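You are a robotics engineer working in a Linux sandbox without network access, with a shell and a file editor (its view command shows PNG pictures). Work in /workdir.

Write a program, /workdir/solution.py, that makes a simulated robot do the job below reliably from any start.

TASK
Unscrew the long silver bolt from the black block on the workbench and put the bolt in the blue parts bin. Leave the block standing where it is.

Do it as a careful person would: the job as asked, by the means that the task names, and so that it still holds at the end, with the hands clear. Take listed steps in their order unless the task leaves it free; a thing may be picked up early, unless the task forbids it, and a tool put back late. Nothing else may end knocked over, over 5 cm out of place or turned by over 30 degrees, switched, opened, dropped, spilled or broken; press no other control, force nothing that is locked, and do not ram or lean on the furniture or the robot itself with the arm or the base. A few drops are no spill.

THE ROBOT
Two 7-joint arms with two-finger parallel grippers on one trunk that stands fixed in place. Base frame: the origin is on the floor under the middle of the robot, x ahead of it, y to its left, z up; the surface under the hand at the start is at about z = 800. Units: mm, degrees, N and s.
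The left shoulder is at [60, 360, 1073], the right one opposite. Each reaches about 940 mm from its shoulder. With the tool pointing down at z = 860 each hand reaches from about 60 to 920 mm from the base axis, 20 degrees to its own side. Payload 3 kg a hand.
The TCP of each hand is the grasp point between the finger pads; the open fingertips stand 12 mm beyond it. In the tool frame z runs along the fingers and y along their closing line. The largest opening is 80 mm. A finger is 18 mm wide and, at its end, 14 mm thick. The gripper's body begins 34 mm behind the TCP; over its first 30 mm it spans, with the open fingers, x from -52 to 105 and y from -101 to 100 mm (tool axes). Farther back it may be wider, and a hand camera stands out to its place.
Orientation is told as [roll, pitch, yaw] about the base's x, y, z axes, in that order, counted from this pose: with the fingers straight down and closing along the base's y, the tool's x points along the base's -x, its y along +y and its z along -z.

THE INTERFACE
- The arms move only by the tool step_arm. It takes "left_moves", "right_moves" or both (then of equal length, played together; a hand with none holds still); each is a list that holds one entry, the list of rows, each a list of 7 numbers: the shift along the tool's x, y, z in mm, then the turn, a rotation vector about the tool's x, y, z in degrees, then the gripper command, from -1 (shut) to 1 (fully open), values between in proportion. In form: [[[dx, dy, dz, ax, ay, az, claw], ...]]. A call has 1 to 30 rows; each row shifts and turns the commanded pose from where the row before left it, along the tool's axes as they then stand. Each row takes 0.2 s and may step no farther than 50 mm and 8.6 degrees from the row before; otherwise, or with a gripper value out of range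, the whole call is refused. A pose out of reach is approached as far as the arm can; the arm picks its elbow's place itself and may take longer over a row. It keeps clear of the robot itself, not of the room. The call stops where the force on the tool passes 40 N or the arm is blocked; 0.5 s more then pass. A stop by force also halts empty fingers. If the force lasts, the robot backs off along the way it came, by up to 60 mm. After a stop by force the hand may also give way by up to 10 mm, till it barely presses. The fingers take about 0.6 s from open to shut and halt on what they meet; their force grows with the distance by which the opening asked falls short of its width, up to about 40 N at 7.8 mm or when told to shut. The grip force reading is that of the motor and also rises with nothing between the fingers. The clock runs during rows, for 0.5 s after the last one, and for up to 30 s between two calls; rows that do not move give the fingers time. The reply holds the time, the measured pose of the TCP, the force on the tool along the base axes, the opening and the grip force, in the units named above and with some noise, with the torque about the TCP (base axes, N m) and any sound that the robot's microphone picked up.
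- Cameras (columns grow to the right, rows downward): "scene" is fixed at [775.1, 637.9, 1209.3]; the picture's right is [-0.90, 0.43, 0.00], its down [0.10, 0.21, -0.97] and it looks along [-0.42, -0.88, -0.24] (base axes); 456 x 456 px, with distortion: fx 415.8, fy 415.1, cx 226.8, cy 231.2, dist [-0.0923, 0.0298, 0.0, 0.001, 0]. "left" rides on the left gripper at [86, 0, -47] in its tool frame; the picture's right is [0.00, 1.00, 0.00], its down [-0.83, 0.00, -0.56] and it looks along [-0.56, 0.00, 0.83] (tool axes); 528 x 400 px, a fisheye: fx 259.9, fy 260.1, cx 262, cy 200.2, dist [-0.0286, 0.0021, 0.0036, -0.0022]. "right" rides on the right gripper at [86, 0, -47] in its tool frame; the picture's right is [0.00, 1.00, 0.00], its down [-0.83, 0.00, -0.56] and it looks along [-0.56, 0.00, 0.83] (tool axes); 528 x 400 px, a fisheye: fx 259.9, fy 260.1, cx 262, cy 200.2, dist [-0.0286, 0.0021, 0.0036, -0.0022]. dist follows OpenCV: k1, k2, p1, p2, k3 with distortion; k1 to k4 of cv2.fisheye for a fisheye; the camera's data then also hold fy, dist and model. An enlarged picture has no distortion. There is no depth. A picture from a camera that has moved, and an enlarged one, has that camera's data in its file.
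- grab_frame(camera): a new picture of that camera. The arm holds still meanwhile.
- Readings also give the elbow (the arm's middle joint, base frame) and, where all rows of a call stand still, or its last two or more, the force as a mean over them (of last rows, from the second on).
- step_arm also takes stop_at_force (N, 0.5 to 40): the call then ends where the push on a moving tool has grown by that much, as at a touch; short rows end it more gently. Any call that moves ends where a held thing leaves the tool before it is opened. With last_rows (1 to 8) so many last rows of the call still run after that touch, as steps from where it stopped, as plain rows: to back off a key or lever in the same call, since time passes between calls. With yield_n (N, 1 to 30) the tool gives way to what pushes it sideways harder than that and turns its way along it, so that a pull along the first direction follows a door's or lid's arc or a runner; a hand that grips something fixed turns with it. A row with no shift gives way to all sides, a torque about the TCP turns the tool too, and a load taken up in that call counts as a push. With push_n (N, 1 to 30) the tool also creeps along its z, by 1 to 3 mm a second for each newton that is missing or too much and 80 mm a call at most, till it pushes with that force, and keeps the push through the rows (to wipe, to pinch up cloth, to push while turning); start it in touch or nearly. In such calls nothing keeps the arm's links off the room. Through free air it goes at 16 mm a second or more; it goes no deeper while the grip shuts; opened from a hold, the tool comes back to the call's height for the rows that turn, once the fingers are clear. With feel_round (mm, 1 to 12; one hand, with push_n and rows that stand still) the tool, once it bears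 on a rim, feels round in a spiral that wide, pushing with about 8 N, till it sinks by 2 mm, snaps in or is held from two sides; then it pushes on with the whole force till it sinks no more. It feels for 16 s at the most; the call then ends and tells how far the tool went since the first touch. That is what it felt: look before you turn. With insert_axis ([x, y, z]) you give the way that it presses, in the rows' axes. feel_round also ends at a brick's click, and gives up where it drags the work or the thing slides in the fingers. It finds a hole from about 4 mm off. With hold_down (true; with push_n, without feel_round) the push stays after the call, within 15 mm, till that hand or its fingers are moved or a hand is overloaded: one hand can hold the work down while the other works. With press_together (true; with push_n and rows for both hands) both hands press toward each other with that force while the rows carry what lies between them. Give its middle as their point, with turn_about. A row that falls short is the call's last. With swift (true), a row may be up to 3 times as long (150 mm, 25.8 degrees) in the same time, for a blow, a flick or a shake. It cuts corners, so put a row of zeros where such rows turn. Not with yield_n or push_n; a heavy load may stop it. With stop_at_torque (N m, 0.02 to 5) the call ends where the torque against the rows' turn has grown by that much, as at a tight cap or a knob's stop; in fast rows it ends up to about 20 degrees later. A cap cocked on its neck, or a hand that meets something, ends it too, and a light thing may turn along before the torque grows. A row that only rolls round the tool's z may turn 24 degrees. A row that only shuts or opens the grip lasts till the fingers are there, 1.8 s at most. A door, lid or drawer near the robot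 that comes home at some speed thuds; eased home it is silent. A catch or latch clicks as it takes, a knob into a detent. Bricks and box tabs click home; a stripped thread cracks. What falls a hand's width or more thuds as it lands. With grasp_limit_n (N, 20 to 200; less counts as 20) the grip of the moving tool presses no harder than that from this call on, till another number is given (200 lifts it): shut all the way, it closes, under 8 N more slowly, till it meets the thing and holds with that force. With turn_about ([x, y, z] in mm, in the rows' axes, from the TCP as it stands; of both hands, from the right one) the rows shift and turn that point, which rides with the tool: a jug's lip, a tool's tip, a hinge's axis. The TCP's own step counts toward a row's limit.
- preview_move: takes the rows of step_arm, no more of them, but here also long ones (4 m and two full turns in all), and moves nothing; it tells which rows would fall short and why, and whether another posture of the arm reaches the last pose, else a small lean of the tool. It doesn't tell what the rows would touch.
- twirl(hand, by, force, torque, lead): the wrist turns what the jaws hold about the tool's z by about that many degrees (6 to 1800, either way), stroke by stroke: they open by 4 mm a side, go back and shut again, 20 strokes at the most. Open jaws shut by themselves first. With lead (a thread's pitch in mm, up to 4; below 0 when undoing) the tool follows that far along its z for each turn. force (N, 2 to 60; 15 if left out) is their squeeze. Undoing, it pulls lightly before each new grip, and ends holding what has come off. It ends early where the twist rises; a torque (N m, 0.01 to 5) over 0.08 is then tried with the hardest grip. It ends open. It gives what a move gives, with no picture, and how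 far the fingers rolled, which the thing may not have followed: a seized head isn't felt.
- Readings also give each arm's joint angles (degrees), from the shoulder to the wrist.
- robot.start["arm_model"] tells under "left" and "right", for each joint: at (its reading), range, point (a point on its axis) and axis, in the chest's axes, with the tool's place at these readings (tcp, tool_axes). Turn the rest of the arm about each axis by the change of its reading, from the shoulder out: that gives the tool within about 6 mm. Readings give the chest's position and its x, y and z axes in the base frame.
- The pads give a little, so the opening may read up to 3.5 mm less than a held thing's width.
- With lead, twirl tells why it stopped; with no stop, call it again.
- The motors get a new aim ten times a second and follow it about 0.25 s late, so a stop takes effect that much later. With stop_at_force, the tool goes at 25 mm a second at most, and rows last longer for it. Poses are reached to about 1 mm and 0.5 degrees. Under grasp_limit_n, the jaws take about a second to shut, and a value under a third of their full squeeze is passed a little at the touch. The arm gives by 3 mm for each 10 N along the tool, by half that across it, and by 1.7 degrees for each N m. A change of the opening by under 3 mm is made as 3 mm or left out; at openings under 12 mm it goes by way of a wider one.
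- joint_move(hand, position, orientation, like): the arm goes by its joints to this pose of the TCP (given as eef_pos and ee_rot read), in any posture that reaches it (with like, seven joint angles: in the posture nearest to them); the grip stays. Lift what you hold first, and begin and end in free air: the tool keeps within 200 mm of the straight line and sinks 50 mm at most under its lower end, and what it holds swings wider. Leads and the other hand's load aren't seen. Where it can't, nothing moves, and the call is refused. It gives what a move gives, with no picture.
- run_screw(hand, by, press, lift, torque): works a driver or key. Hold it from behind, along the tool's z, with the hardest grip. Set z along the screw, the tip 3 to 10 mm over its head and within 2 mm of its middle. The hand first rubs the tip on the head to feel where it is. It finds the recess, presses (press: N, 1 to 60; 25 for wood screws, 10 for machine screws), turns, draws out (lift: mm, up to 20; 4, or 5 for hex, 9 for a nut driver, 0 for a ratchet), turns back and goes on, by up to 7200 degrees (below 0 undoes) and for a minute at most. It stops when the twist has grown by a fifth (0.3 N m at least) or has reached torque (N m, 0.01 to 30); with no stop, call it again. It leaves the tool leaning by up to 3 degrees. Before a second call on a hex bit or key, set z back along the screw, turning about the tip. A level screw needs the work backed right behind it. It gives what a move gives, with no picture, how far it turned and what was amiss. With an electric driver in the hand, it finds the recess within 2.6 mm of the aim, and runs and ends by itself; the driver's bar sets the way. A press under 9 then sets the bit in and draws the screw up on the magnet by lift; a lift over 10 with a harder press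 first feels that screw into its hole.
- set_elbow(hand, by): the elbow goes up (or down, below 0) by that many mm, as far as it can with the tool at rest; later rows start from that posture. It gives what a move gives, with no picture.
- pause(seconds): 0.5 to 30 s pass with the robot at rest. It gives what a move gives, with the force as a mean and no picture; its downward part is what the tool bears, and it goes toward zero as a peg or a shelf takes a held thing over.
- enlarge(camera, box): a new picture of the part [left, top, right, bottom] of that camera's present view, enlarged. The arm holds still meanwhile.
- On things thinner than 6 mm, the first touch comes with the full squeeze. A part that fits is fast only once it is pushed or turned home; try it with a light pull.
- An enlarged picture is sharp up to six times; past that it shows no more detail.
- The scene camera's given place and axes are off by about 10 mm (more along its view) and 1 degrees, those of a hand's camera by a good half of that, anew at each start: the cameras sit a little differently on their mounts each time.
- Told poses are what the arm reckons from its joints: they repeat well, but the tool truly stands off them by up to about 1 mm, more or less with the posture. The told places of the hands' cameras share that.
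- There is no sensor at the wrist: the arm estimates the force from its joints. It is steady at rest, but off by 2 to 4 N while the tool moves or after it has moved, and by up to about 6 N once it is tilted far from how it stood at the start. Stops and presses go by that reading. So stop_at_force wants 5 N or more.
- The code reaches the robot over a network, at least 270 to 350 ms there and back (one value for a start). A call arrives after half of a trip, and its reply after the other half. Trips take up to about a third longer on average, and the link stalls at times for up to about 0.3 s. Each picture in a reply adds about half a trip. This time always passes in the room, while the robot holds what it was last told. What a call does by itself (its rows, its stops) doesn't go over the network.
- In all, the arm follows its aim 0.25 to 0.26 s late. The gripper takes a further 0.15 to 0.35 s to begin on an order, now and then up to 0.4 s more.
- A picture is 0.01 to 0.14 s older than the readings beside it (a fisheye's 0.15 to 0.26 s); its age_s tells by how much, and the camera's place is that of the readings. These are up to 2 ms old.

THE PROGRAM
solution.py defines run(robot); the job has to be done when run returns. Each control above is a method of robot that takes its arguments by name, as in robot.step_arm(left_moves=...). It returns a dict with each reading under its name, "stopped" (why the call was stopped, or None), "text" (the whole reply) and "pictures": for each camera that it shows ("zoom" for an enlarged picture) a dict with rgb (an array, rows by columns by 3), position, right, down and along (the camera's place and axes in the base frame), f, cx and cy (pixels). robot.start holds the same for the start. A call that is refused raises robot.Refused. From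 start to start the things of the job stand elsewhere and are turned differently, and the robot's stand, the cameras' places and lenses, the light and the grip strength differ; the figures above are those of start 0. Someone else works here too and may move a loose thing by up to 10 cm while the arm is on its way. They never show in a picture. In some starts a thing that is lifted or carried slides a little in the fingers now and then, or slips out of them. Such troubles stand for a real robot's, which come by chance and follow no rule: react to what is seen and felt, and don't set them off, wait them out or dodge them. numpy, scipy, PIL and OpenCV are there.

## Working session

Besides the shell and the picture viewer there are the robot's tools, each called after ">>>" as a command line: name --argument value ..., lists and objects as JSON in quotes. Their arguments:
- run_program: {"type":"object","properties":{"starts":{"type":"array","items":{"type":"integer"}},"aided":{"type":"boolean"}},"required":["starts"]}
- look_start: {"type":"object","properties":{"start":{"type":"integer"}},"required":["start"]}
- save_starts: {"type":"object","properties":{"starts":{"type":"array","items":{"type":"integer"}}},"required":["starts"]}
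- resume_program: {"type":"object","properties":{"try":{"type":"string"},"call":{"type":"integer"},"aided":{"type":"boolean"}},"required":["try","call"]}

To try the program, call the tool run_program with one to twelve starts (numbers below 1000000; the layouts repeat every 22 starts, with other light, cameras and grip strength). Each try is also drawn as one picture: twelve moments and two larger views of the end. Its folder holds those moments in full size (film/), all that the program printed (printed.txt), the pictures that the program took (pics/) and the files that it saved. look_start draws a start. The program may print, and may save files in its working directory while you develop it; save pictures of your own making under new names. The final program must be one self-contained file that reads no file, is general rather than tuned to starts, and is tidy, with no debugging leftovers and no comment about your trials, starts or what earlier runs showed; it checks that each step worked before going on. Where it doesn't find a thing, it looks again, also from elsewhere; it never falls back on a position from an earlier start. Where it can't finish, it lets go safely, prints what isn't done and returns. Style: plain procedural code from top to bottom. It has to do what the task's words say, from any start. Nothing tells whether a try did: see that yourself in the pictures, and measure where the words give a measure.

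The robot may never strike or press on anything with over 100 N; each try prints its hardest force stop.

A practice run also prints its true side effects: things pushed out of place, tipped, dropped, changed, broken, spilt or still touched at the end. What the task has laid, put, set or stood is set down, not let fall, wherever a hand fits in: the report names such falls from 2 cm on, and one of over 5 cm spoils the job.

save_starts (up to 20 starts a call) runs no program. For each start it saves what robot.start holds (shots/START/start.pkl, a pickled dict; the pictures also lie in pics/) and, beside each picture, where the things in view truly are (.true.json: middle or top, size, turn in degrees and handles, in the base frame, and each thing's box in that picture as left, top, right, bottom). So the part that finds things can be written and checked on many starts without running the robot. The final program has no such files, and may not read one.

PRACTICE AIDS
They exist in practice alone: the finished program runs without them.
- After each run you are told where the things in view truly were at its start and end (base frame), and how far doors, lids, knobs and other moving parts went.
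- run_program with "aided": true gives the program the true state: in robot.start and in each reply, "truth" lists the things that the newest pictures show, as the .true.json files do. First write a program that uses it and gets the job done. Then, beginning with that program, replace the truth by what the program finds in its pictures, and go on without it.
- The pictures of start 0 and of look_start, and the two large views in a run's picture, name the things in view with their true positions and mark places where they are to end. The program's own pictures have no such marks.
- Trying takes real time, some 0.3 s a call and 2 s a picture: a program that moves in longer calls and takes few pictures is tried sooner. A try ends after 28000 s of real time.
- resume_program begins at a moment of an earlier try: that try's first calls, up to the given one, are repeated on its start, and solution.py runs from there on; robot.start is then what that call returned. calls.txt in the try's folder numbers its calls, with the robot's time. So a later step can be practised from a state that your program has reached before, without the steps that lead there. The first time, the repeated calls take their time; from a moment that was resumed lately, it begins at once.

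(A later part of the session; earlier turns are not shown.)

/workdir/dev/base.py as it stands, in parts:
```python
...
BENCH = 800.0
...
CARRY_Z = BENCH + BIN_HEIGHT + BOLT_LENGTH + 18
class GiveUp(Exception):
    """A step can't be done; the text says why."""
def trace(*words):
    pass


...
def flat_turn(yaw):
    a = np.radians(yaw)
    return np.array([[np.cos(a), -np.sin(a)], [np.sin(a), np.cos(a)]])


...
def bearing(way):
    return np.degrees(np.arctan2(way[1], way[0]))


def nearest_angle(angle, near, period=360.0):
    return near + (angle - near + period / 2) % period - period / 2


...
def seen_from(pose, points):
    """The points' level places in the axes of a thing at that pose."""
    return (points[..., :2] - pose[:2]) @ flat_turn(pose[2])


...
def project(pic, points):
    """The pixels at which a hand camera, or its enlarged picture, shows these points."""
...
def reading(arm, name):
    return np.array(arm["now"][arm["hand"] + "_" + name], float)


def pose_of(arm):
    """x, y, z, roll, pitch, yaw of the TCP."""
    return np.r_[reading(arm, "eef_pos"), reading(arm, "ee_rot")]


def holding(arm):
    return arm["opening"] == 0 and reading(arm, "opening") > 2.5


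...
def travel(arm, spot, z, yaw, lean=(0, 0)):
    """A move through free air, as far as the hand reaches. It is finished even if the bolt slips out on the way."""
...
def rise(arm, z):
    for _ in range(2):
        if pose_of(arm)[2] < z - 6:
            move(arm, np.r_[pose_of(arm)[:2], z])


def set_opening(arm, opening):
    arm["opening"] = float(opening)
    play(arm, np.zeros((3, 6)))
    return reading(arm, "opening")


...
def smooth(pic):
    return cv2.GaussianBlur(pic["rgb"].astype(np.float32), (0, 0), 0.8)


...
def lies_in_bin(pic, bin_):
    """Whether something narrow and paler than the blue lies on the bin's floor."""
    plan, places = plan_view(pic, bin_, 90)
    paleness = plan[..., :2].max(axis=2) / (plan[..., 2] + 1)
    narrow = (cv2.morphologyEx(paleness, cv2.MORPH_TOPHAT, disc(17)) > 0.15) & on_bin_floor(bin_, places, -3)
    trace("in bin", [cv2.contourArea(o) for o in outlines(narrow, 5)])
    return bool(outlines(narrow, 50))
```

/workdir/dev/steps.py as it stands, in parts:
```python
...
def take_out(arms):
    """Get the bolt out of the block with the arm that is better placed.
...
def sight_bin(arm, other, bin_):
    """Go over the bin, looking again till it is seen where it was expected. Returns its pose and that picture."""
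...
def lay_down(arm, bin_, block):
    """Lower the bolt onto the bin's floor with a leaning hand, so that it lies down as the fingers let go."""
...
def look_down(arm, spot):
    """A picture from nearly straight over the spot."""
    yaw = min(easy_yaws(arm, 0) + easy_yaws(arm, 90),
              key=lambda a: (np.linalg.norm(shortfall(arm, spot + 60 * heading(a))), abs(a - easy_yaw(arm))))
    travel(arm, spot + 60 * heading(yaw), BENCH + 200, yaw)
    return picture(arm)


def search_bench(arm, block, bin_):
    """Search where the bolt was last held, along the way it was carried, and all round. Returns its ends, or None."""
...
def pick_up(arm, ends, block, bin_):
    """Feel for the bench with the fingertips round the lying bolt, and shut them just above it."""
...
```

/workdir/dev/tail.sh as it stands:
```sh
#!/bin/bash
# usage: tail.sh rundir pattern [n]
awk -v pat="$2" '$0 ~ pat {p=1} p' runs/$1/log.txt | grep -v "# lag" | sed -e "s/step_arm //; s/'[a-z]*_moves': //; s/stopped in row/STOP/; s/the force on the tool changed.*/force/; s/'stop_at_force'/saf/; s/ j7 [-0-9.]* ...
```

>>> run_program --starts '[4,7,8,11,12,13,16,17]' --aided true

```text
start 4: the program ran to its end; ended at 319 s after 128 calls; force stops 0; side effects: none; picture: runs/013_start4/film.png
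truly, at the start (base frame, mm): long bolt middle [463.0, 132.0, 880.0], turned -90.0 degrees; parts bin middle [672.0, 35.0, 838.0], turned 174.0 degrees; test block middle [470.0, 150.0, 834.0], turned -90.0 degrees; vise release button middle [816.0, 177.0, 848.0], slid to -0.0 (shut 0.0, open 6.0)
truly, at the end (base frame, mm): long bolt middle [700.0, 39.0, 807.0], turned -25.0 degrees; parts bin middle [672.0, 35.0, 838.0], turned 174.0 degrees; vise handle middle [864.0, 64.0, 847.0], turned to 0.0 degrees (shut 0.0, open 360.0); vise release button middle [816.0, 177.0, 848.0], slid to -0.0 (shut 0.0, open 6.0); vise jaw middle [864.0, 246.0, 833.0], slid to 61.6 (shut 0.0, open 97.0); test block middle [470.0, 150.0, 834.0], turned -90.0 degrees; dowel pin middle [522.0, -485.0, 831.0], turned -90.0 degrees; dowel pin middle [522.0, -457.0, 831.0], turned -90.0 degrees; dowel pin middle [522.0, -429.0, 831.0], turned -90.0 degrees; pin rack middle [522.0, -485.0, 811.0], turned -90.0 degrees; silver housing bushing middle [520.0, -630.0, 829.0], slid to 0.0 (shut 0.0, open 12.0); bearing housing middle [520.0, -630.0, 812.0], turned -90.0 degrees; red housing bushing middle [520.0, -695.0, 829.0], slid to 0.0 (shut 0.0, open 12.0)
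truly, parts that move: vise release button slides from 0 (shut) to 6 (open) mm: -0 at the start, -0 to -0 on the way, -0 at the end; silver housing bushing slides from 0 (shut) to 12 (open) mm: 0 at the start, 0 to 0 on the way, 0 at the end; red housing bushing slides from 0 (shut) to 12 (open) mm: 0 at the start, 0 to 0 on the way, 0 at the end; vise handle turns from 0 (shut) to 360 (open) degrees: 0 at the start, 0 to 0 on the way, 0 at the end; vise jaw slides from 0 (shut) to 97 (open) mm: 61.6 at the start, 61.6 to 61.6 on the way, 61.6 at the end

start 7: the program ran to its end; ended at 327 s after 130 calls; force stops 0; side effects: none; picture: runs/013_start7/film.png
truly, at the start (base frame, mm): long bolt middle [462.0, 132.0, 880.0], turned -90.0 degrees; parts bin middle [568.0, -139.0, 838.0], turned -60.0 degrees; test block middle [470.0, 150.0, 834.0], turned -90.0 degrees; dowel pin middle [522.0, -429.0, 831.0], turned -90.0 degrees; medium bolt middle [643.0, -401.0, 807.0], turned -76.0 degrees; parts bin middle [664.0, -440.0, 838.0], turned -90.0 degrees; dowel pin middle [522.0, -457.0, 831.0], turned -90.0 degrees; medium bolt middle [683.0, -408.0, 807.0], turned -112.0 degrees; short bolt middle [671.0, -430.0, 814.0], turned -139.0 degrees; medium bolt middle [652.0, -426.0, 807.0], turned -8.0 degrees; short bolt middle [675.0, -428.0, 807.0], turned -123.0 degrees; medium bolt middle [683.0, -434.0, 807.0], turned -124.0 degrees; dowel pin middle [522.0, -485.0, 831.0], turned -90.0 degrees; short bolt middle [694.0, -447.0, 807.0], turned 131.0 degrees; medium bolt middle [691.0, -463.0, 810.0], turned 48.0 degrees; medium bolt middle [714.0, -452.0, 807.0], turned -179.0 degrees
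truly, at the end (base frame, mm): long bolt middle [546.0, -115.0, 807.0], turned -77.0 degrees; parts bin middle [568.0, -139.0, 838.0], turned -60.0 degrees; test block middle [471.0, 150.0, 834.0], turned -95.0 degrees; dowel pin middle [522.0, -429.0, 831.0], turned -90.0 degrees; medium bolt middle [643.0, -401.0, 807.0], turned -76.0 degrees; vise handle middle [864.0, 64.0, 847.0], turned to 0.0 degrees (shut 0.0, open 360.0); medium bolt middle [683.0, -408.0, 807.0], turned -112.0 degrees; dowel pin middle [522.0, -457.0, 831.0], turned -90.0 degrees; medium bolt middle [652.0, -426.0, 807.0], turned -8.0 degrees; parts bin middle [664.0, -440.0, 838.0], turned -90.0 degrees; vise release button middle [815.0, 177.0, 848.0], slid to -0.0 (shut 0.0, open 6.0); dowel pin middle [522.0, -485.0, 831.0], turned -90.0 degrees
truly, parts that move: vise release button slides from 0 (shut) to 6 (open) mm: -0 at the start, -0 to -0 on the way, -0 at the end; vise jaw slides from 0 (shut) to 97 (open) mm: 61.6 at the start, 61.6 to 61.6 on the way, 61.6 at the end; vise handle turns from 0 (shut) to 360 (open) degrees: 0 at the start, 0 to 0 on the way, 0 at the end

start 8: the program ran to its end; ended at 326 s after 130 calls; force stops 0; side effects: none; picture: runs/013_start8/film.png
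truly, at the start (base frame, mm): long bolt middle [463.0, 32.0, 880.0], turned -90.0 degrees; parts bin middle [497.0, -237.0, 838.0], turned 51.0 degrees; test block middle [470.0, 50.0, 834.0], turned -90.0 degrees; dowel pin middle [522.0, -529.0, 831.0], turned -90.0 degrees; dowel pin middle [522.0, -557.0, 831.0], turned -90.0 degrees; vise release button middle [816.0, 77.0, 848.0], slid to -0.0 (shut 0.0, open 6.0); dowel pin middle [522.0, -585.0, 831.0], turned -90.0 degrees; pin rack middle [522.0, -585.0, 811.0], turned -90.0 degrees; parts bin middle [664.0, -540.0, 838.0], turned -90.0 degrees; medium bolt middle [652.0, -527.0, 807.0], turned -8.0 degrees
truly, at the end (base frame, mm): long bolt middle [494.0, -210.0, 807.0], turned 106.0 degrees; parts bin middle [498.0, -237.0, 838.0], turned 51.0 degrees; test block middle [470.0, 49.0, 834.0], turned -91.0 degrees; dowel pin middle [522.0, -529.0, 831.0], turned -90.0 degrees; dowel pin middle [522.0, -557.0, 831.0], turned -90.0 degrees; parts bin middle [664.0, -540.0, 838.0], turned -90.0 degrees; vise handle middle [864.0, -36.0, 847.0], turned to 0.0 degrees (shut 0.0, open 360.0); dowel pin middle [522.0, -585.0, 831.0], turned -90.0 degrees; pin rack middle [522.0, -585.0, 811.0], turned -90.0 degrees
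truly, parts that move: vise release button slides from 0 (shut) to 6 (open) mm: -0 at the start, -0 to -0 on the way, -0 at the end; vise handle turns from 0 (shut) to 360 (open) degrees: 0 at the start, 0 to 0 on the way, 0 at the end; vise jaw slides from 0 (shut) to 97 (open) mm: 61.6 at the start, 61.6 to 61.6 on the way, 61.6 at the end

start 11: the program ran to its end; ended at 336 s after 132 calls; force stops 0; side effects: none; picture: runs/013_start11/film.png
truly, at the start (base frame, mm): long bolt middle [463.0, 32.0, 880.0], turned -90.0 degrees; parts bin middle [657.0, -160.0, 838.0], turned -13.0 degrees; test block middle [470.0, 50.0, 834.0], turned -90.0 degrees; dowel pin middle [522.0, -529.0, 831.0], turned -90.0 degrees; vise release button middle [816.0, 77.0, 848.0], slid to -0.0 (shut 0.0, open 6.0); dowel pin middle [522.0, -557.0, 831.0], turned -90.0 degrees; dowel pin middle [522.0, -585.0, 831.0], turned -90.0 degrees; vise jaw middle [864.0, 146.0, 833.0], slid to 61.6 (shut 0.0, open 97.0); pin rack middle [522.0, -585.0, 811.0], turned -90.0 degrees
truly, at the end (base frame, mm): long bolt middle [631.0, -150.0, 807.0], turned 150.0 degrees; parts bin middle [657.0, -160.0, 838.0], turned -13.0 degrees; vise handle middle [864.0, -36.0, 847.0], turned to 0.0 degrees (shut 0.0, open 360.0); vise release button middle [816.0, 77.0, 848.0], slid to -0.0 (shut 0.0, open 6.0); test block middle [471.0, 50.0, 834.0], turned -88.0 degrees; vise jaw middle [864.0, 146.0, 833.0], slid to 61.6 (shut 0.0, open 97.0); parts bin middle [664.0, -540.0, 838.0], turned -90.0 degrees
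truly, parts that move: vise release button slides from 0 (shut) to 6 (open) mm: -0 at the start, -0 to -0 on the way, -0 at the end; vise jaw slides from 0 (shut) to 97 (open) mm: 61.6 at the start, 61.6 to 61.6 on the way, 61.6 at the end; vise handle turns from 0 (shut) to 360 (open) degrees: 0 at the start, 0 to 0 on the way, 0 at the end

start 12: the program ran to its end; ended at 338 s after 130 calls; force stops 0; side effects: none; picture: runs/013_start12/film.png
truly, at the start (base frame, mm): long bolt middle [463.0, 82.0, 880.0], turned -90.0 degrees; parts bin middle [656.0, -261.0, 838.0], turned -30.0 degrees; vise release button middle [816.0, 127.0, 848.0], slid to -0.0 (shut 0.0, open 6.0); test block middle [470.0, 100.0, 834.0], turned -90.0 degrees; vise jaw middle [864.0, 196.0, 833.0], slid to 61.6 (shut 0.0, open 97.0); vise handle middle [864.0, 14.0, 847.0], turned to 0.0 degrees (shut 0.0, open 360.0); dowel pin middle [522.0, -479.0, 831.0], turned -90.0 degrees; dowel pin middle [522.0, -507.0, 831.0], turned -90.0 degrees; dowel pin middle [522.0, -535.0, 831.0], turned -90.0 degrees; parts bin middle [664.0, -490.0, 838.0], turned -90.0 degrees
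truly, at the end (base frame, mm): long bolt middle [645.0, -236.0, 807.0], turned 94.0 degrees; parts bin middle [656.0, -261.0, 838.0], turned -30.0 degrees; parts bin middle [664.0, -490.0, 838.0], turned -90.0 degrees; medium bolt middle [714.0, -503.0, 807.0], turned -179.0 degrees; medium bolt middle [691.0, -513.0, 810.0], turned 48.0 degrees; dowel pin middle [522.0, -479.0, 831.0], turned -90.0 degrees; dowel pin middle [522.0, -507.0, 831.0], turned -90.0 degrees; hex nut middle [870.0, -508.0, 816.0], turned -90.0 degrees; dowel pin middle [522.0, -535.0, 831.0], turned -90.0 degrees; pin rack middle [522.0, -535.0, 811.0], turned -90.0 degrees; parts bin middle [664.0, -610.0, 838.0], turned -90.0 degrees; vise handle middle [864.0, 14.0, 847.0], turned to 0.0 degrees (shut 0.0, open 360.0); hex nut middle [870.0, -572.0, 816.0], turned -90.0 degrees
truly, parts that move: vise release button slides from 0 (shut) to 6 (open) mm: -0 at the start, -0 to -0 on the way, -0 at the end; vise jaw slides from 0 (shut) to 97 (open) mm: 61.6 at the start, 61.6 to 61.6 on the way, 61.6 at the end; vise handle turns from 0 (shut) to 360 (open) degrees: 0 at the start, 0 to 0 on the way, 0 at the end; silver housing bushing slides from 0 (shut) to 12 (open) mm: 0 at the start, 0 to 0 on the way, 0 at the end

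start 13: the program ran to its end; ended at 332 s after 128 calls; force stops 0; side effects: none; picture: runs/013_start13/film.png
truly, at the start (base frame, mm): long bolt middle [512.0, 82.0, 880.0], turned -90.0 degrees; parts bin middle [762.0, -222.0, 838.0], turned -79.0 degrees; test block middle [520.0, 100.0, 834.0], turned -90.0 degrees; dowel pin middle [572.0, -479.0, 831.0], turned -90.0 degrees; dowel pin middle [572.0, -507.0, 831.0], turned -90.0 degrees; dowel pin middle [572.0, -535.0, 831.0], turned -90.0 degrees; pin rack middle [572.0, -535.0, 811.0], turned -90.0 degrees
truly, at the end (base frame, mm): long bolt middle [782.0, -243.0, 807.0], turned -36.0 degrees; parts bin middle [762.0, -222.0, 838.0], turned -79.0 degrees; vise handle middle [914.0, 14.0, 847.0], turned to 0.0 degrees (shut 0.0, open 360.0); medium bolt middle [733.0, -458.0, 807.0], turned -112.0 degrees; short bolt middle [721.0, -480.0, 814.0], turned -139.0 degrees; parts bin middle [714.0, -490.0, 838.0], turned -90.0 degrees; vise release button middle [865.0, 127.0, 848.0], slid to -0.0 (shut 0.0, open 6.0); short bolt middle [725.0, -478.0, 807.0], turned -123.0 degrees; medium bolt middle [702.0, -476.0, 807.0], turned -8.0 degrees; dowel pin middle [572.0, -479.0, 831.0], turned -90.0 degrees; test block middle [520.0, 99.0, 834.0], turned -90.0 degrees; dowel pin middle [572.0, -507.0, 831.0], turned -90.0 degrees
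truly, parts that move: vise release button slides from 0 (shut) to 6 (open) mm: -0 at the start, -0 to -0 on the way, -0 at the end; vise handle turns from 0 (shut) to 360 (open) degrees: 0 at the start, 0 to 0 on the way, 0 at the end; vise jaw slides from 0 (shut) to 97 (open) mm: 61.6 at the start, 61.6 to 61.6 on the way, 61.6 at the end

start 16: the program ran to its end; ended at 323 s after 132 calls; force stops 0; side effects: none; picture: runs/013_start16/film.png
truly, at the start (base frame, mm): long bolt middle [463.0, 82.0, 880.0], turned -90.0 degrees; parts bin middle [764.0, -31.0, 838.0], turned 13.0 degrees; test block middle [470.0, 100.0, 834.0], turned -90.0 degrees; dowel pin middle [522.0, -479.0, 831.0], turned -90.0 degrees; dowel pin middle [522.0, -507.0, 831.0], turned -90.0 degrees; vise release button middle [816.0, 127.0, 848.0], slid to -0.0 (shut 0.0, open 6.0); vise jaw middle [864.0, 196.0, 833.0], slid to 61.6 (shut 0.0, open 97.0); dowel pin middle [522.0, -535.0, 831.0], turned -90.0 degrees; parts bin middle [664.0, -490.0, 838.0], turned -90.0 degrees; pin rack middle [522.0, -535.0, 811.0], turned -90.0 degrees
truly, at the end (base frame, mm): long bolt middle [783.0, -26.0, 807.0], turned 136.0 degrees; parts bin middle [764.0, -31.0, 838.0], turned 13.0 degrees; vise handle middle [864.0, 14.0, 847.0], turned to 0.0 degrees (shut 0.0, open 360.0); vise release button middle [816.0, 127.0, 848.0], slid to -0.0 (shut 0.0, open 6.0); vise jaw middle [864.0, 196.0, 833.0], slid to 61.6 (shut 0.0, open 97.0); test block middle [470.0, 99.0, 834.0], turned -90.0 degrees
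truly, parts that move: vise release button slides from 0 (shut) to 6 (open) mm: -0 at the start, -0 to -0 on the way, -0 at the end; vise jaw slides from 0 (shut) to 97 (open) mm: 61.6 at the start, 61.6 to 61.6 on the way, 61.6 at the end; vise handle turns from 0 (shut) to 360 (open) degrees: 0 at the start, 0 to 0 on the way, 0 at the end

start 17: the program ran to its end; ended at 322 s after 130 calls; force stops 0; side effects: none; picture: runs/013_start17/film.png
truly, at the start (base frame, mm): long bolt middle [463.0, 132.0, 880.0], turned -90.0 degrees; parts bin middle [827.0, -79.0, 838.0], turned -7.0 degrees; dowel pin middle [522.0, -429.0, 831.0], turned -90.0 degrees; dowel pin middle [522.0, -457.0, 831.0], turned -90.0 degrees; test block middle [470.0, 150.0, 834.0], turned -90.0 degrees; vise release button middle [816.0, 177.0, 848.0], slid to -0.0 (shut 0.0, open 6.0); dowel pin middle [522.0, -485.0, 831.0], turned -90.0 degrees; vise jaw middle [864.0, 246.0, 833.0], slid to 61.6 (shut 0.0, open 97.0); parts bin middle [664.0, -440.0, 838.0], turned -90.0 degrees; pin rack middle [522.0, -485.0, 811.0], turned -90.0 degrees
truly, at the end (base frame, mm): long bolt middle [830.0, -85.0, 807.0], turned -98.0 degrees; parts bin middle [827.0, -79.0, 838.0], turned -7.0 degrees; vise handle middle [864.0, 64.0, 847.0], turned to 0.0 degrees (shut 0.0, open 360.0); vise release button middle [816.0, 177.0, 848.0], slid to -0.0 (shut 0.0, open 6.0); vise jaw middle [864.0, 246.0, 833.0], slid to 61.6 (shut 0.0, open 97.0); parts bin middle [664.0, -440.0, 838.0], turned -90.0 degrees; test block middle [472.0, 150.0, 834.0], turned -92.0 degrees
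truly, parts that move: vise release button slides from 0 (shut) to 6 (open) mm: -0 at the start, -0 to -0 on the way, -0 at the end; vise jaw slides from 0 (shut) to 97 (open) mm: 61.6 at the start, 61.6 to 61.6 on the way, 61.6 at the end; vise handle turns from 0 (shut) to 360 (open) degrees: 0 at the start, 0 to 0 on the way, 0 at the end
```

```bash
cd /workdir && python3 dev/sum.py 013; dev/tail.sh 013_start8 "# release" 12
```

```text
013_start4 l grip 9.8 40.6 heads 6 top 904.6 like 0.68 inbin [269.5]
    rise 0.1 0.3 0.4 0.5 0.2 0.3 0.4 0.4 0.6 0.3 0.3 0.6 0.1 turned 10 release [0.0, 0.0] 850.6 [-18.0, 0.0, -6.0] 0.0
    block (470, 150) (470, 150) -90 bin (672, 35) 174 (672, 35) 174 bolt (700, 39, 807, -25, 87)
013_start7 r grip 9.9 34.0 heads 6 top 904.5 like 0.04 inbin [217.0]
    rise -0.3 0.8 0.5 0.5 0.6 0.6 0.3 0.4 0.4 0.4 0.8 0.7 0.3 turned 10 release [0.0, 0.0] 850.6 [-18.0, 0.0, 121.0] 0.0
    block (470, 150) (471, 150) -95 bin (568, -139) -60 (568, -139) -60 bolt (546, -115, 807, -77, 87)
013_start8 r grip 10.1 23.5 heads 6 top 904.6 like 0.09 inbin [246.5]
    rise 0.0 0.2 0.2 0.2 0.0 0.3 0.1 -0.5 -0.4 -0.3 0.0 0.2 -0.6 turned 7 release [0.0, 0.0] 850.6 [18.0, 0.0, 51.0] 0.0
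    block (470, 50) (470, 49) -91 bin (497, -237) 51 (498, -237) 51 bolt (494, -210, 807, 106, 87)
013_start11 r grip 9.9 27.7 heads 7 top 904.5 like 0.13 inbin [188.5]
    rise 0.3 0.5 0.3 0.1 0.4 0.1 0.4 0.3 -0.1 0.4 0.4 0.4 0.2 turned 8 release [0.0, 0.0] 850.6 [-18.0, 0.0, 168.0] 0.0
    block (470, 50) (471, 50) -88 bin (657, -160) -13 (657, -160) -13 bolt (631, -150, 807, 150, 87)
013_start12 r grip 9.8 33.8 heads 7 top 903.9 like 0.14 inbin [211.0]
    rise 0.5 0.7 0.3 0.6 0.5 0.5 0.7 0.4 0.2 0.6 0.6 0.7 -0.2 turned 6 release [0.0, 0.0] 850.6 [18.0, 0.0, -30.0] 0.0
    block (470, 100) (471, 100) -90 bin (656, -261) -30 (656, -261) -30 bolt (645, -236, 807, 94, 87)
013_start13 r grip 10.1 22.8 heads 6 top 904.4 like 0.18 inbin [210.0]
    rise 0.1 0.1 0.2 0.4 0.4 -0.1 0.3 0.5 0.2 -0.2 0.0 -0.1 -0.3 turned 4 release [0.0, 0.0] 850.6 [-18.0, 0.0, 101.0] 0.0
    block (520, 100) (520, 99) -90 bin (762, -222) -79 (762, -222) -79 bolt (782, -243, 807, -36, 87)
013_start16 r grip 10.0 29.1 heads 7 top 904.6 like 0.11 inbin [198.5]
    rise 0.2 0.3 0.3 0.1 0.3 0.4 0.4 0.5 0.3 0.1 0.4 0.4 0.1 turned 4 release [0.0, 0.0] 850.6 [-18.0, 0.0, -167.0] 0.0
    block (470, 100) (470, 99) -90 bin (764, -31) 13 (764, -31) 13 bolt (783, -26, 807, 136, 87)
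013_start17 r grip 10.1 27.3 heads 6 top 904.6 like 0.15 inbin [238.5]
    rise 0.2 0.5 0.6 0.6 0.5 0.5 0.3 0.5 0.4 0.4 0.5 0.5 0.2 turned 6 release [0.0, 0.0] 850.6 [-18.0, 0.0, 174.0] 0.0
    block (470, 150) (472, 150) -92 bin (827, -79) -7 (827, -79) -7 bolt (830, -85, 807, -98, 87)
   # release [0.0,0.0] 850.6 [18.0,0.0,51.0] 0.0
122 307.5 r {3} [499.9,-240.1,942.9] [18.0,0.0,50.9] F [-0.9,1.1,0.2] o 10.1 23.3    
123 311.3 r {3,saf: 8} [499.2,-239.6,868.5] [17.9,0.1,51.0] F [-1.8,-1.0,2.4] o 10.1 23.0    
124 316.1 r {20,saf: 5} [499.6,-240.0,850.8] [18.0,0.1,51.0] F [-2.0,-0.6,2.2] o 10.1 22.4    
125 317.7 r {3} [499.2,-239.9,849.5] [18.0,0.1,51.0] F [-1.3,-0.3,-0.7] o 18.1 0.2    
126 320.8 r {11} [499.3,-239.5,870.7] [17.9,0.1,51.0] F [-4.5,-0.1,-2.2] o 18.1 0.1    
127 322.2 r {3} [499.3,-239.2,943.9] [17.9,0.0,50.9] F [-1.1,-1.1,-2.3] o 18.1 0.1    
128 323.6 r {3} [528.7,-204.6,943.5] [0.2,0.1,51.4] F [-0.9,-1.6,-0.1] o 18.1 0.0    
129 grab_frame r {}
   T bolt [494,-210,807] y106 t87; bin [498,-237,838] y51 t0; block [470,49,834] y-91 t0
   # fit 16 [499.5,-239.4,51.2] 2.9
   # in bin [246.5]
```

```bash
cd /workdir && cat > /tmp/g.py <<'E'
import pickle, glob, numpy as np, cv2, sys, re
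sys.path.insert(0,'dev'); import base as B
def cal(p,err):
    yaw=np.degrees(np.arctan2(p['right'][1],p['right'][0]))-90
    p['position']=np.array(p['position'])+np.r_[B.flat_turn(yaw)@err[:2],err[2]]; return p
def like(a,b,hole):
    u,v=B.project(a,hole)[0].astype(int); A,Bb=B.smooth(a),B.smooth(b); r=[]
    for lo,hi in((22,6),(22,0),(22,-3),(18,-2)):
        r.append(round(float(cv2.matchTemplate(Bb[v-lo-2:v+hi+2,u-22:u+22],A[v-lo:v+hi,u-20:u+20],cv2.TM_CCOEFF_NORMED).max()),2))
    return r
for d in sorted(glob.glob('runs/013_start*'))+['runs/011_start%d'%s for s in (3,4,10)]:
    L=open(d+'/log.txt').read().split('\n')
    i=[k for k,l in enumerate(L) if l.startswith('   # change') or l.startswith('   # like')][0]
    ns=[int(l.split()[0]) for l in L[:i] if 'grab_frame' in l][-2:]
    loc=[l for l in L if l.startswith('   # located')][0]; g=re.findall(r'\[([^\]]*)\]',loc.replace(',',' ')); sol=np.array(g[0].split(),float); top=np.mean(np.array(g[-1].split(),float))
    err=np.r_[sol[2:]*(1 if '013' in d else -1),904.5-top]
    pics=[cal(pickle.load(open(glob.glob(d+'/p%03d_*'%n)[0],'rb'))[0],err) for n in ns]
    fits=[]
    for k,l in enumerate(L):
        if l.startswith('   # fit 8 [') and L[k-1].startswith('   T') and '013' in d:
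            m=re.search(r'block .*? y(-?\d+)',L[k-1]); f=eval(l[l.index('['):l.index(']')+1])
            if m: fits.append(int(round(B.nearest_angle(f[2]-int(m.group(1)),0,90))))
    print(d[5:],like(*pics,np.r_[sol[:2],865.5]),fits)
P=[cal(pickle.load(open('runs/009_start0/p%03d_right.pkl'%n,'rb'))[0],np.array([-8.1,.2,6.1])) for n in (2,5,7,9)]
print([like(P[0],p,np.array([461.6,81.7,865.5])) for p in P[1:]])
E
python3 /tmp/g.py
cat > dev/t_drop.py <<'E'


def do_job(arms):
    arm, other, block, bin_ = take_out(arms)
    rng = np.random.default_rng(int(abs(bin_[0] * 1000)) + SEED)
    drops = DROPS
    for _ in range(40):
        bin_, pic = sight_bin(arm, other, bin_)
        if holding(arm) and drops:
            drops -= 1
            for _ in range(1000):
                spot = block[:2] + rng.uniform(0, 1) * (bin_[:2] - block[:2]) + rng.normal(0, 20, 2)
                d = np.max(np.abs(seen_from(bin_, spot)) - [52, 69])
                if d > 12 and (d < 60 or np.linalg.norm(spot - block[:2]) < 90 or rng.random() < 0.2): break
            travel(arm, spot, CARRY_Z, pose_of(arm)[5] + rng.uniform(-40, 40))
            set_opening(arm, min(80, reading(arm, "opening") + 14)); set_opening(arm, 0)
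            trace("DROP", spot.round().tolist(), seen_from(bin_, spot).round().tolist())
        elif holding(arm):
            lay_down(arm, bin_, block)
        elif lies_in_bin(pic, bin_) or lies_in_bin(look_down(arm, bin_[:2]), bin_):
            rise(arm, BENCH + 250)
            return
        else:
            ends = search_bench(arm, block, bin_)
            trace("FOUND", None if ends is None else [ends.mean(axis=0).round().tolist(), round(bearing(ends[1] - ends[0])), seen_from(bin_, ends).round().tolist()])
            if ends is None:
                raise GiveUp("lost")
            pick_up(arm, ends, block, bin_)
            trace("PICKED", holding(arm), reading(arm, "opening"))
E
cat > dev/sumd.py <<'E'
import sys, re, glob
for d in sorted(glob.glob('runs/%s_start*' % sys.argv[1]), key=lambda s: int(s.split('start')[1])):
    L = open(d + '/log.txt').read().split('\n'); print('==', d[5:], open(d + '/printed.txt').read().strip()[-200:])
    bolt = bin_ = block = None; n = 0; looks = 0; line = ''
    for l in L:
        if l[:1].isdigit(): n = int(l.split()[0]); looks += 'grab_frame' in l
        if l.startswith('   T'):
            m = re.search(r'bolt (\[.*?\] y-?\d+)', l); bolt = m.group(1) if m else bolt
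            m = re.search(r'bin (\[.*?\] y-?\d+)', l); bin_ = m.group(1) if m else bin_
            m = re.search(r'block (\[.*?\] y-?\d+)', l); block = m.group(1) if m else block
        if '# DROP' in l: looks = 0
        if '# FOUND' in l: line = '%d looks %d true %s found %s' % (n, looks, bolt, l[11:]); looks = 0
        if '# FOUND None' in l: print('  ', line.replace(', ', ','))
        if '# grip' in l:
            g = eval(l[10:]); line += ' grip %s' % (g and [g[2][1], g[4]])
            if not g: print('  ', line.replace(', ', ','))
        if '# PICKED' in l: print('  ', line.replace(', ', ',').replace('.0', ''), l[12:])
        if '# release' in l: print('  ', n, l[5:])
        if 'left the tool' in l or '40 N' in l or 'blocked' in l: print('   !', l[:12], l[l.index('j7'):][:90])
    print('   end', bolt, 'bin', bin_, 'block', block)
E
(cat dev/base.py dev/steps.py; echo "SEED=1; DROPS=5"; cat dev/t_drop.py dev/log.py) > solution.py; python3 -c "import solution"; rm -f log.txt
```

```text
013_start11 [0.14, 0.12, 0.13, 0.22] [0, 1, 6, 2, -3, -3, -3, -3, -3, -4, -1, -4, 0, -1, -1, -1]
013_start12 [0.14, 0.15, 0.13, 0.21] [0, 0, 0, 3, -3, -3, -7, -5, -3, -4, -3, -2, -3, -4, -4, -3]
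013_start13 [0.18, 0.22, 0.33, 0.27] [0, 0, 0, -2, -4, -2, -2, -2, -2, -3, -3, -2, -3, -2, -2, -3]
013_start16 [0.11, 0.16, 0.27, 0.2] [0, 0, 0, 0, -3, -3, -2, -3, -4, -3, -3, -3, -3, -3, -3, -3]
013_start17 [0.16, 0.14, 0.17, 0.23] [0, 0, 2, 0, -2, -3, -3, -3, -3, -1, -3, -3, -2, -3, -2, -3]
013_start4 [0.68, 0.54, 0.45, 0.6] [0, 0, 4, -6, -3, -5, -5, 3, -1, -6, -3, 1, -5, -4, -4, -4]
013_start7 [0.04, 0.05, 0.11, 0.16] [0, 1, 3, -3, -2, -2, -2, -2, -2, -2, -1, -2, 2, -2, -1, -2]
013_start8 [0.09, 0.16, 0.27, 0.21] [-1, 0, 0, 0, -5, -4, -7, -4, -4, -4, -3, -3, -4, -4, -4, -4]
011_start3 [0.97, 0.96, 0.96, 0.95] []
011_start4 [0.5, 0.51, 0.54, 0.5] []
011_start10 [1.0, 1.0, 1.0, 1.0] []
[[0.99, 1.0, 1.0, 1.0], [0.99, 0.99, 0.99, 0.99], [0.99, 0.99, 0.99, 0.99]]
```

>>> run_program --starts '[14,15,18,20,21]' --aided true

```text
start 14: the program ran to its end; ended at 345 s after 144 calls; force stops 0; side effects: bolt was dropped, not set down; long bolt was let fall 9 cm into its place; picture: runs/014_start14/film.png
truly, at the start (base frame, mm): long bolt middle [463.0, 82.0, 880.0], turned -90.0 degrees; parts bin middle [618.0, -145.0, 838.0], turned -150.0 degrees; dowel pin middle [522.0, -479.0, 831.0], turned -90.0 degrees; dowel pin middle [522.0, -507.0, 831.0], turned -90.0 degrees; dowel pin middle [522.0, -535.0, 831.0], turned -90.0 degrees; vise release button middle [816.0, 127.0, 848.0], slid to -0.0 (shut 0.0, open 6.0); test block middle [470.0, 100.0, 834.0], turned -90.0 degrees; pin rack middle [522.0, -535.0, 811.0], turned -90.0 degrees; parts bin middle [664.0, -490.0, 838.0], turned -90.0 degrees; medium bolt middle [652.0, -477.0, 807.0], turned -8.0 degrees; vise jaw middle [864.0, 196.0, 833.0], slid to 61.6 (shut 0.0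, open 97.0); vise handle middle [864.0, 14.0, 847.0], turned to 0.0 degrees (shut 0.0, open 360.0); medium bolt middle [691.0, -513.0, 810.0], turned 48.0 degrees; medium bolt middle [714.0, -503.0, 807.0], turned -179.0 degrees
truly, at the end (base frame, mm): long bolt middle [610.0, 60.0, 804.0], turned 73.0 degrees; parts bin middle [618.0, -145.0, 838.0], turned -150.0 degrees; test block middle [470.0, 99.0, 834.0], turned -90.0 degrees; vise release button middle [816.0, 127.0, 848.0], slid to -0.0 (shut 0.0, open 6.0); vise handle middle [864.0, 14.0, 847.0], turned to 0.0 degrees (shut 0.0, open 360.0); vise jaw middle [864.0, 196.0, 833.0], slid to 61.6 (shut 0.0, open 97.0)
truly, parts that move: vise release button slides from 0 (shut) to 6 (open) mm: -0 at the start, -0 to -0 on the way, -0 at the end; vise jaw slides from 0 (shut) to 97 (open) mm: 61.6 at the start, 61.6 to 61.6 on the way, 61.6 at the end; vise handle turns from 0 (shut) to 360 (open) degrees: 0 at the start, 0 to 0 on the way, 0 at the end
Not done: the bolt isn't in the blue bin, because lost.

start 15: the program ran to its end; ended at 1694 s after 900 calls; force stops 0; side effects: bolt was dropped, not set down; long bolt was let fall 9 cm into its place; picture: runs/014_start15/film.png
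truly, at the start (base frame, mm): long bolt middle [513.0, 132.0, 880.0], turned -90.0 degrees; parts bin middle [547.0, -145.0, 838.0], turned -173.0 degrees; dowel pin middle [572.0, -429.0, 831.0], turned -90.0 degrees; dowel pin middle [572.0, -457.0, 831.0], turned -90.0 degrees; test block middle [520.0, 150.0, 834.0], turned -90.0 degrees; dowel pin middle [572.0, -485.0, 831.0], turned -90.0 degrees; pin rack middle [572.0, -485.0, 811.0], turned -90.0 degrees; parts bin middle [714.0, -440.0, 838.0], turned -90.0 degrees; medium bolt middle [702.0, -427.0, 807.0], turned -8.0 degrees; short bolt middle [721.0, -430.0, 814.0], turned -139.0 degrees; vise release button middle [866.0, 177.0, 848.0], slid to -0.0 (shut 0.0, open 6.0); medium bolt middle [732.0, -435.0, 807.0], turned -124.0 degrees
truly, at the end (base frame, mm): long bolt middle [526.0, -30.0, 804.0], turned -89.0 degrees; parts bin middle [547.0, -145.0, 838.0], turned -173.0 degrees; test block middle [522.0, 150.0, 834.0], turned -91.0 degrees; dowel pin middle [572.0, -429.0, 831.0], turned -90.0 degrees
truly, parts that move: vise release button slides from 0 (shut) to 6 (open) mm: -0 at the start, -0 to -0 on the way, -0 at the end; vise handle turns from 0 (shut) to 360 (open) degrees: 0 at the start, 0 to 0 on the way, 0 at the end; vise jaw slides from 0 (shut) to 97 (open) mm: 61.6 at the start, 61.6 to 61.6 on the way, 61.6 at the end

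start 18: the program ran to its end; ended at 336 s after 140 calls; force stops 0; side effects: bolt was dropped, not set down; long bolt was let fall 9 cm into its place; picture: runs/014_start18/film.png
truly, at the start (base frame, mm): long bolt middle [463.0, 82.0, 880.0], turned -90.0 degrees; parts bin middle [505.0, -134.0, 838.0], turned -153.0 degrees; test block middle [470.0, 100.0, 834.0], turned -90.0 degrees; vise release button middle [816.0, 127.0, 848.0], slid to -0.0 (shut 0.0, open 6.0); vise jaw middle [864.0, 196.0, 833.0], slid to 61.6 (shut 0.0, open 97.0); dowel pin middle [522.0, -479.0, 831.0], turned -90.0 degrees; dowel pin middle [522.0, -507.0, 831.0], turned -90.0 degrees; vise handle middle [864.0, 14.0, 847.0], turned to 0.0 degrees (shut 0.0, open 360.0); dowel pin middle [522.0, -535.0, 831.0], turned -90.0 degrees
truly, at the end (base frame, mm): long bolt middle [454.0, 14.0, 824.0], turned 158.0 degrees; parts bin middle [505.0, -134.0, 838.0], turned -153.0 degrees; test block middle [470.0, 99.0, 834.0], turned -89.0 degrees; vise release button middle [816.0, 127.0, 848.0], slid to -0.0 (shut 0.0, open 6.0); vise handle middle [864.0, 14.0, 847.0], turned to 0.0 degrees (shut 0.0, open 360.0)
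truly, parts that move: vise release button slides from 0 (shut) to 6 (open) mm: -0 at the start, -0 to -0 on the way, -0 at the end; vise jaw slides from 0 (shut) to 97 (open) mm: 61.6 at the start, 61.6 to 61.6 on the way, 61.6 at the end; vise handle turns from 0 (shut) to 360 (open) degrees: 0 at the start, 0 to 0 on the way, 0 at the end
Not done: the bolt isn't in the blue bin, because lost.

start 20: the program ran to its end; ended at 346 s after 150 calls; force stops 0; side effects: bolt was dropped, not set down; long bolt was let fall 11 cm into its place; picture: runs/014_start20/film.png
truly, at the start (base frame, mm): long bolt middle [463.0, 132.0, 880.0], turned -90.0 degrees; parts bin middle [602.0, -94.0, 838.0], turned 159.0 degrees; test block middle [470.0, 150.0, 834.0], turned -90.0 degrees; vise release button middle [816.0, 177.0, 848.0], slid to -0.0 (shut 0.0, open 6.0); dowel pin middle [522.0, -429.0, 831.0], turned -90.0 degrees; dowel pin middle [522.0, -457.0, 831.0], turned -90.0 degrees; vise jaw middle [864.0, 246.0, 833.0], slid to 61.6 (shut 0.0, open 97.0); dowel pin middle [522.0, -485.0, 831.0], turned -90.0 degrees; parts bin middle [664.0, -440.0, 838.0], turned -90.0 degrees; vise handle middle [864.0, 64.0, 847.0], turned to 0.0 degrees (shut 0.0, open 360.0); pin rack middle [522.0, -485.0, 811.0], turned -90.0 degrees
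truly, at the end (base frame, mm): long bolt middle [485.0, 80.0, 804.0], turned -58.0 degrees; parts bin middle [602.0, -94.0, 838.0], turned 159.0 degrees; test block middle [470.0, 151.0, 834.0], turned -91.0 degrees; vise release button middle [816.0, 177.0, 848.0], slid to -0.0 (shut 0.0, open 6.0); vise handle middle [864.0, 64.0, 847.0], turned to 0.0 degrees (shut 0.0, open 360.0); vise jaw middle [864.0, 246.0, 833.0], slid to 61.6 (shut 0.0, open 97.0)
truly, parts that move: vise release button slides from 0 (shut) to 6 (open) mm: -0 at the start, -0 to -0 on the way, -0 at the end; vise jaw slides from 0 (shut) to 97 (open) mm: 61.6 at the start, 61.6 to 61.6 on the way, 61.6 at the end; vise handle turns from 0 (shut) to 360 (open) degrees: 0 at the start, 0 to 0 on the way, 0 at the end
Not done: the bolt isn't in the blue bin, because lost.

start 21: the program ran to its end; ended at 365 s after 156 calls; force stops 0; side effects: bolt was dropped, not set down; long bolt was let fall 7 cm into its place; picture: runs/014_start21/film.png
truly, at the start (base frame, mm): long bolt middle [462.0, 32.0, 880.0], turned -90.0 degrees; parts bin middle [558.0, -202.0, 838.0], turned 179.0 degrees; dowel pin middle [522.0, -529.0, 831.0], turned -90.0 degrees; dowel pin middle [522.0, -557.0, 831.0], turned -90.0 degrees; parts bin middle [664.0, -540.0, 838.0], turned -90.0 degrees; dowel pin middle [522.0, -585.0, 831.0], turned -90.0 degrees; short bolt middle [671.0, -530.0, 814.0], turned -139.0 degrees; medium bolt middle [652.0, -526.0, 807.0], turned -8.0 degrees; test block middle [470.0, 50.0, 834.0], turned -90.0 degrees; short bolt middle [675.0, -528.0, 807.0], turned -123.0 degrees; medium bolt middle [683.0, -534.0, 807.0], turned -124.0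 degrees; pin rack middle [522.0, -585.0, 811.0], turned -90.0 degrees; medium bolt middle [691.0, -563.0, 810.0], turned 48.0 degrees; medium bolt middle [714.0, -552.0, 807.0], turned -179.0 degrees; vise release button middle [815.0, 77.0, 848.0], slid to -0.0 (shut 0.0, open 6.0); parts bin middle [664.0, -660.0, 838.0], turned -90.0 degrees
truly, at the end (base frame, mm): long bolt middle [446.0, -4.0, 804.0], turned 97.0 degrees; parts bin middle [501.0, -205.0, 838.0], turned 179.0 degrees; test block middle [469.0, 50.0, 834.0], turned -90.0 degrees; vise release button middle [815.0, 77.0, 848.0], slid to -0.0 (shut 0.0, open 6.0); vise handle middle [864.0, -36.0, 847.0], turned to 0.0 degrees (shut 0.0, open 360.0); vise jaw middle [864.0, 146.0, 833.0], slid to 61.6 (shut 0.0, open 97.0)
truly, parts that move: vise release button slides from 0 (shut) to 6 (open) mm: -0 at the start, -0 to -0 on the way, -0 at the end; vise handle turns from 0 (shut) to 360 (open) degrees: 0 at the start, 0 to 0 on the way, 0 at the end; vise jaw slides from 0 (shut) to 97 (open) mm: 61.6 at the start, 61.6 to 61.6 on the way, 61.6 at the end
Not done: the bolt isn't in the blue bin, because lost.
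```

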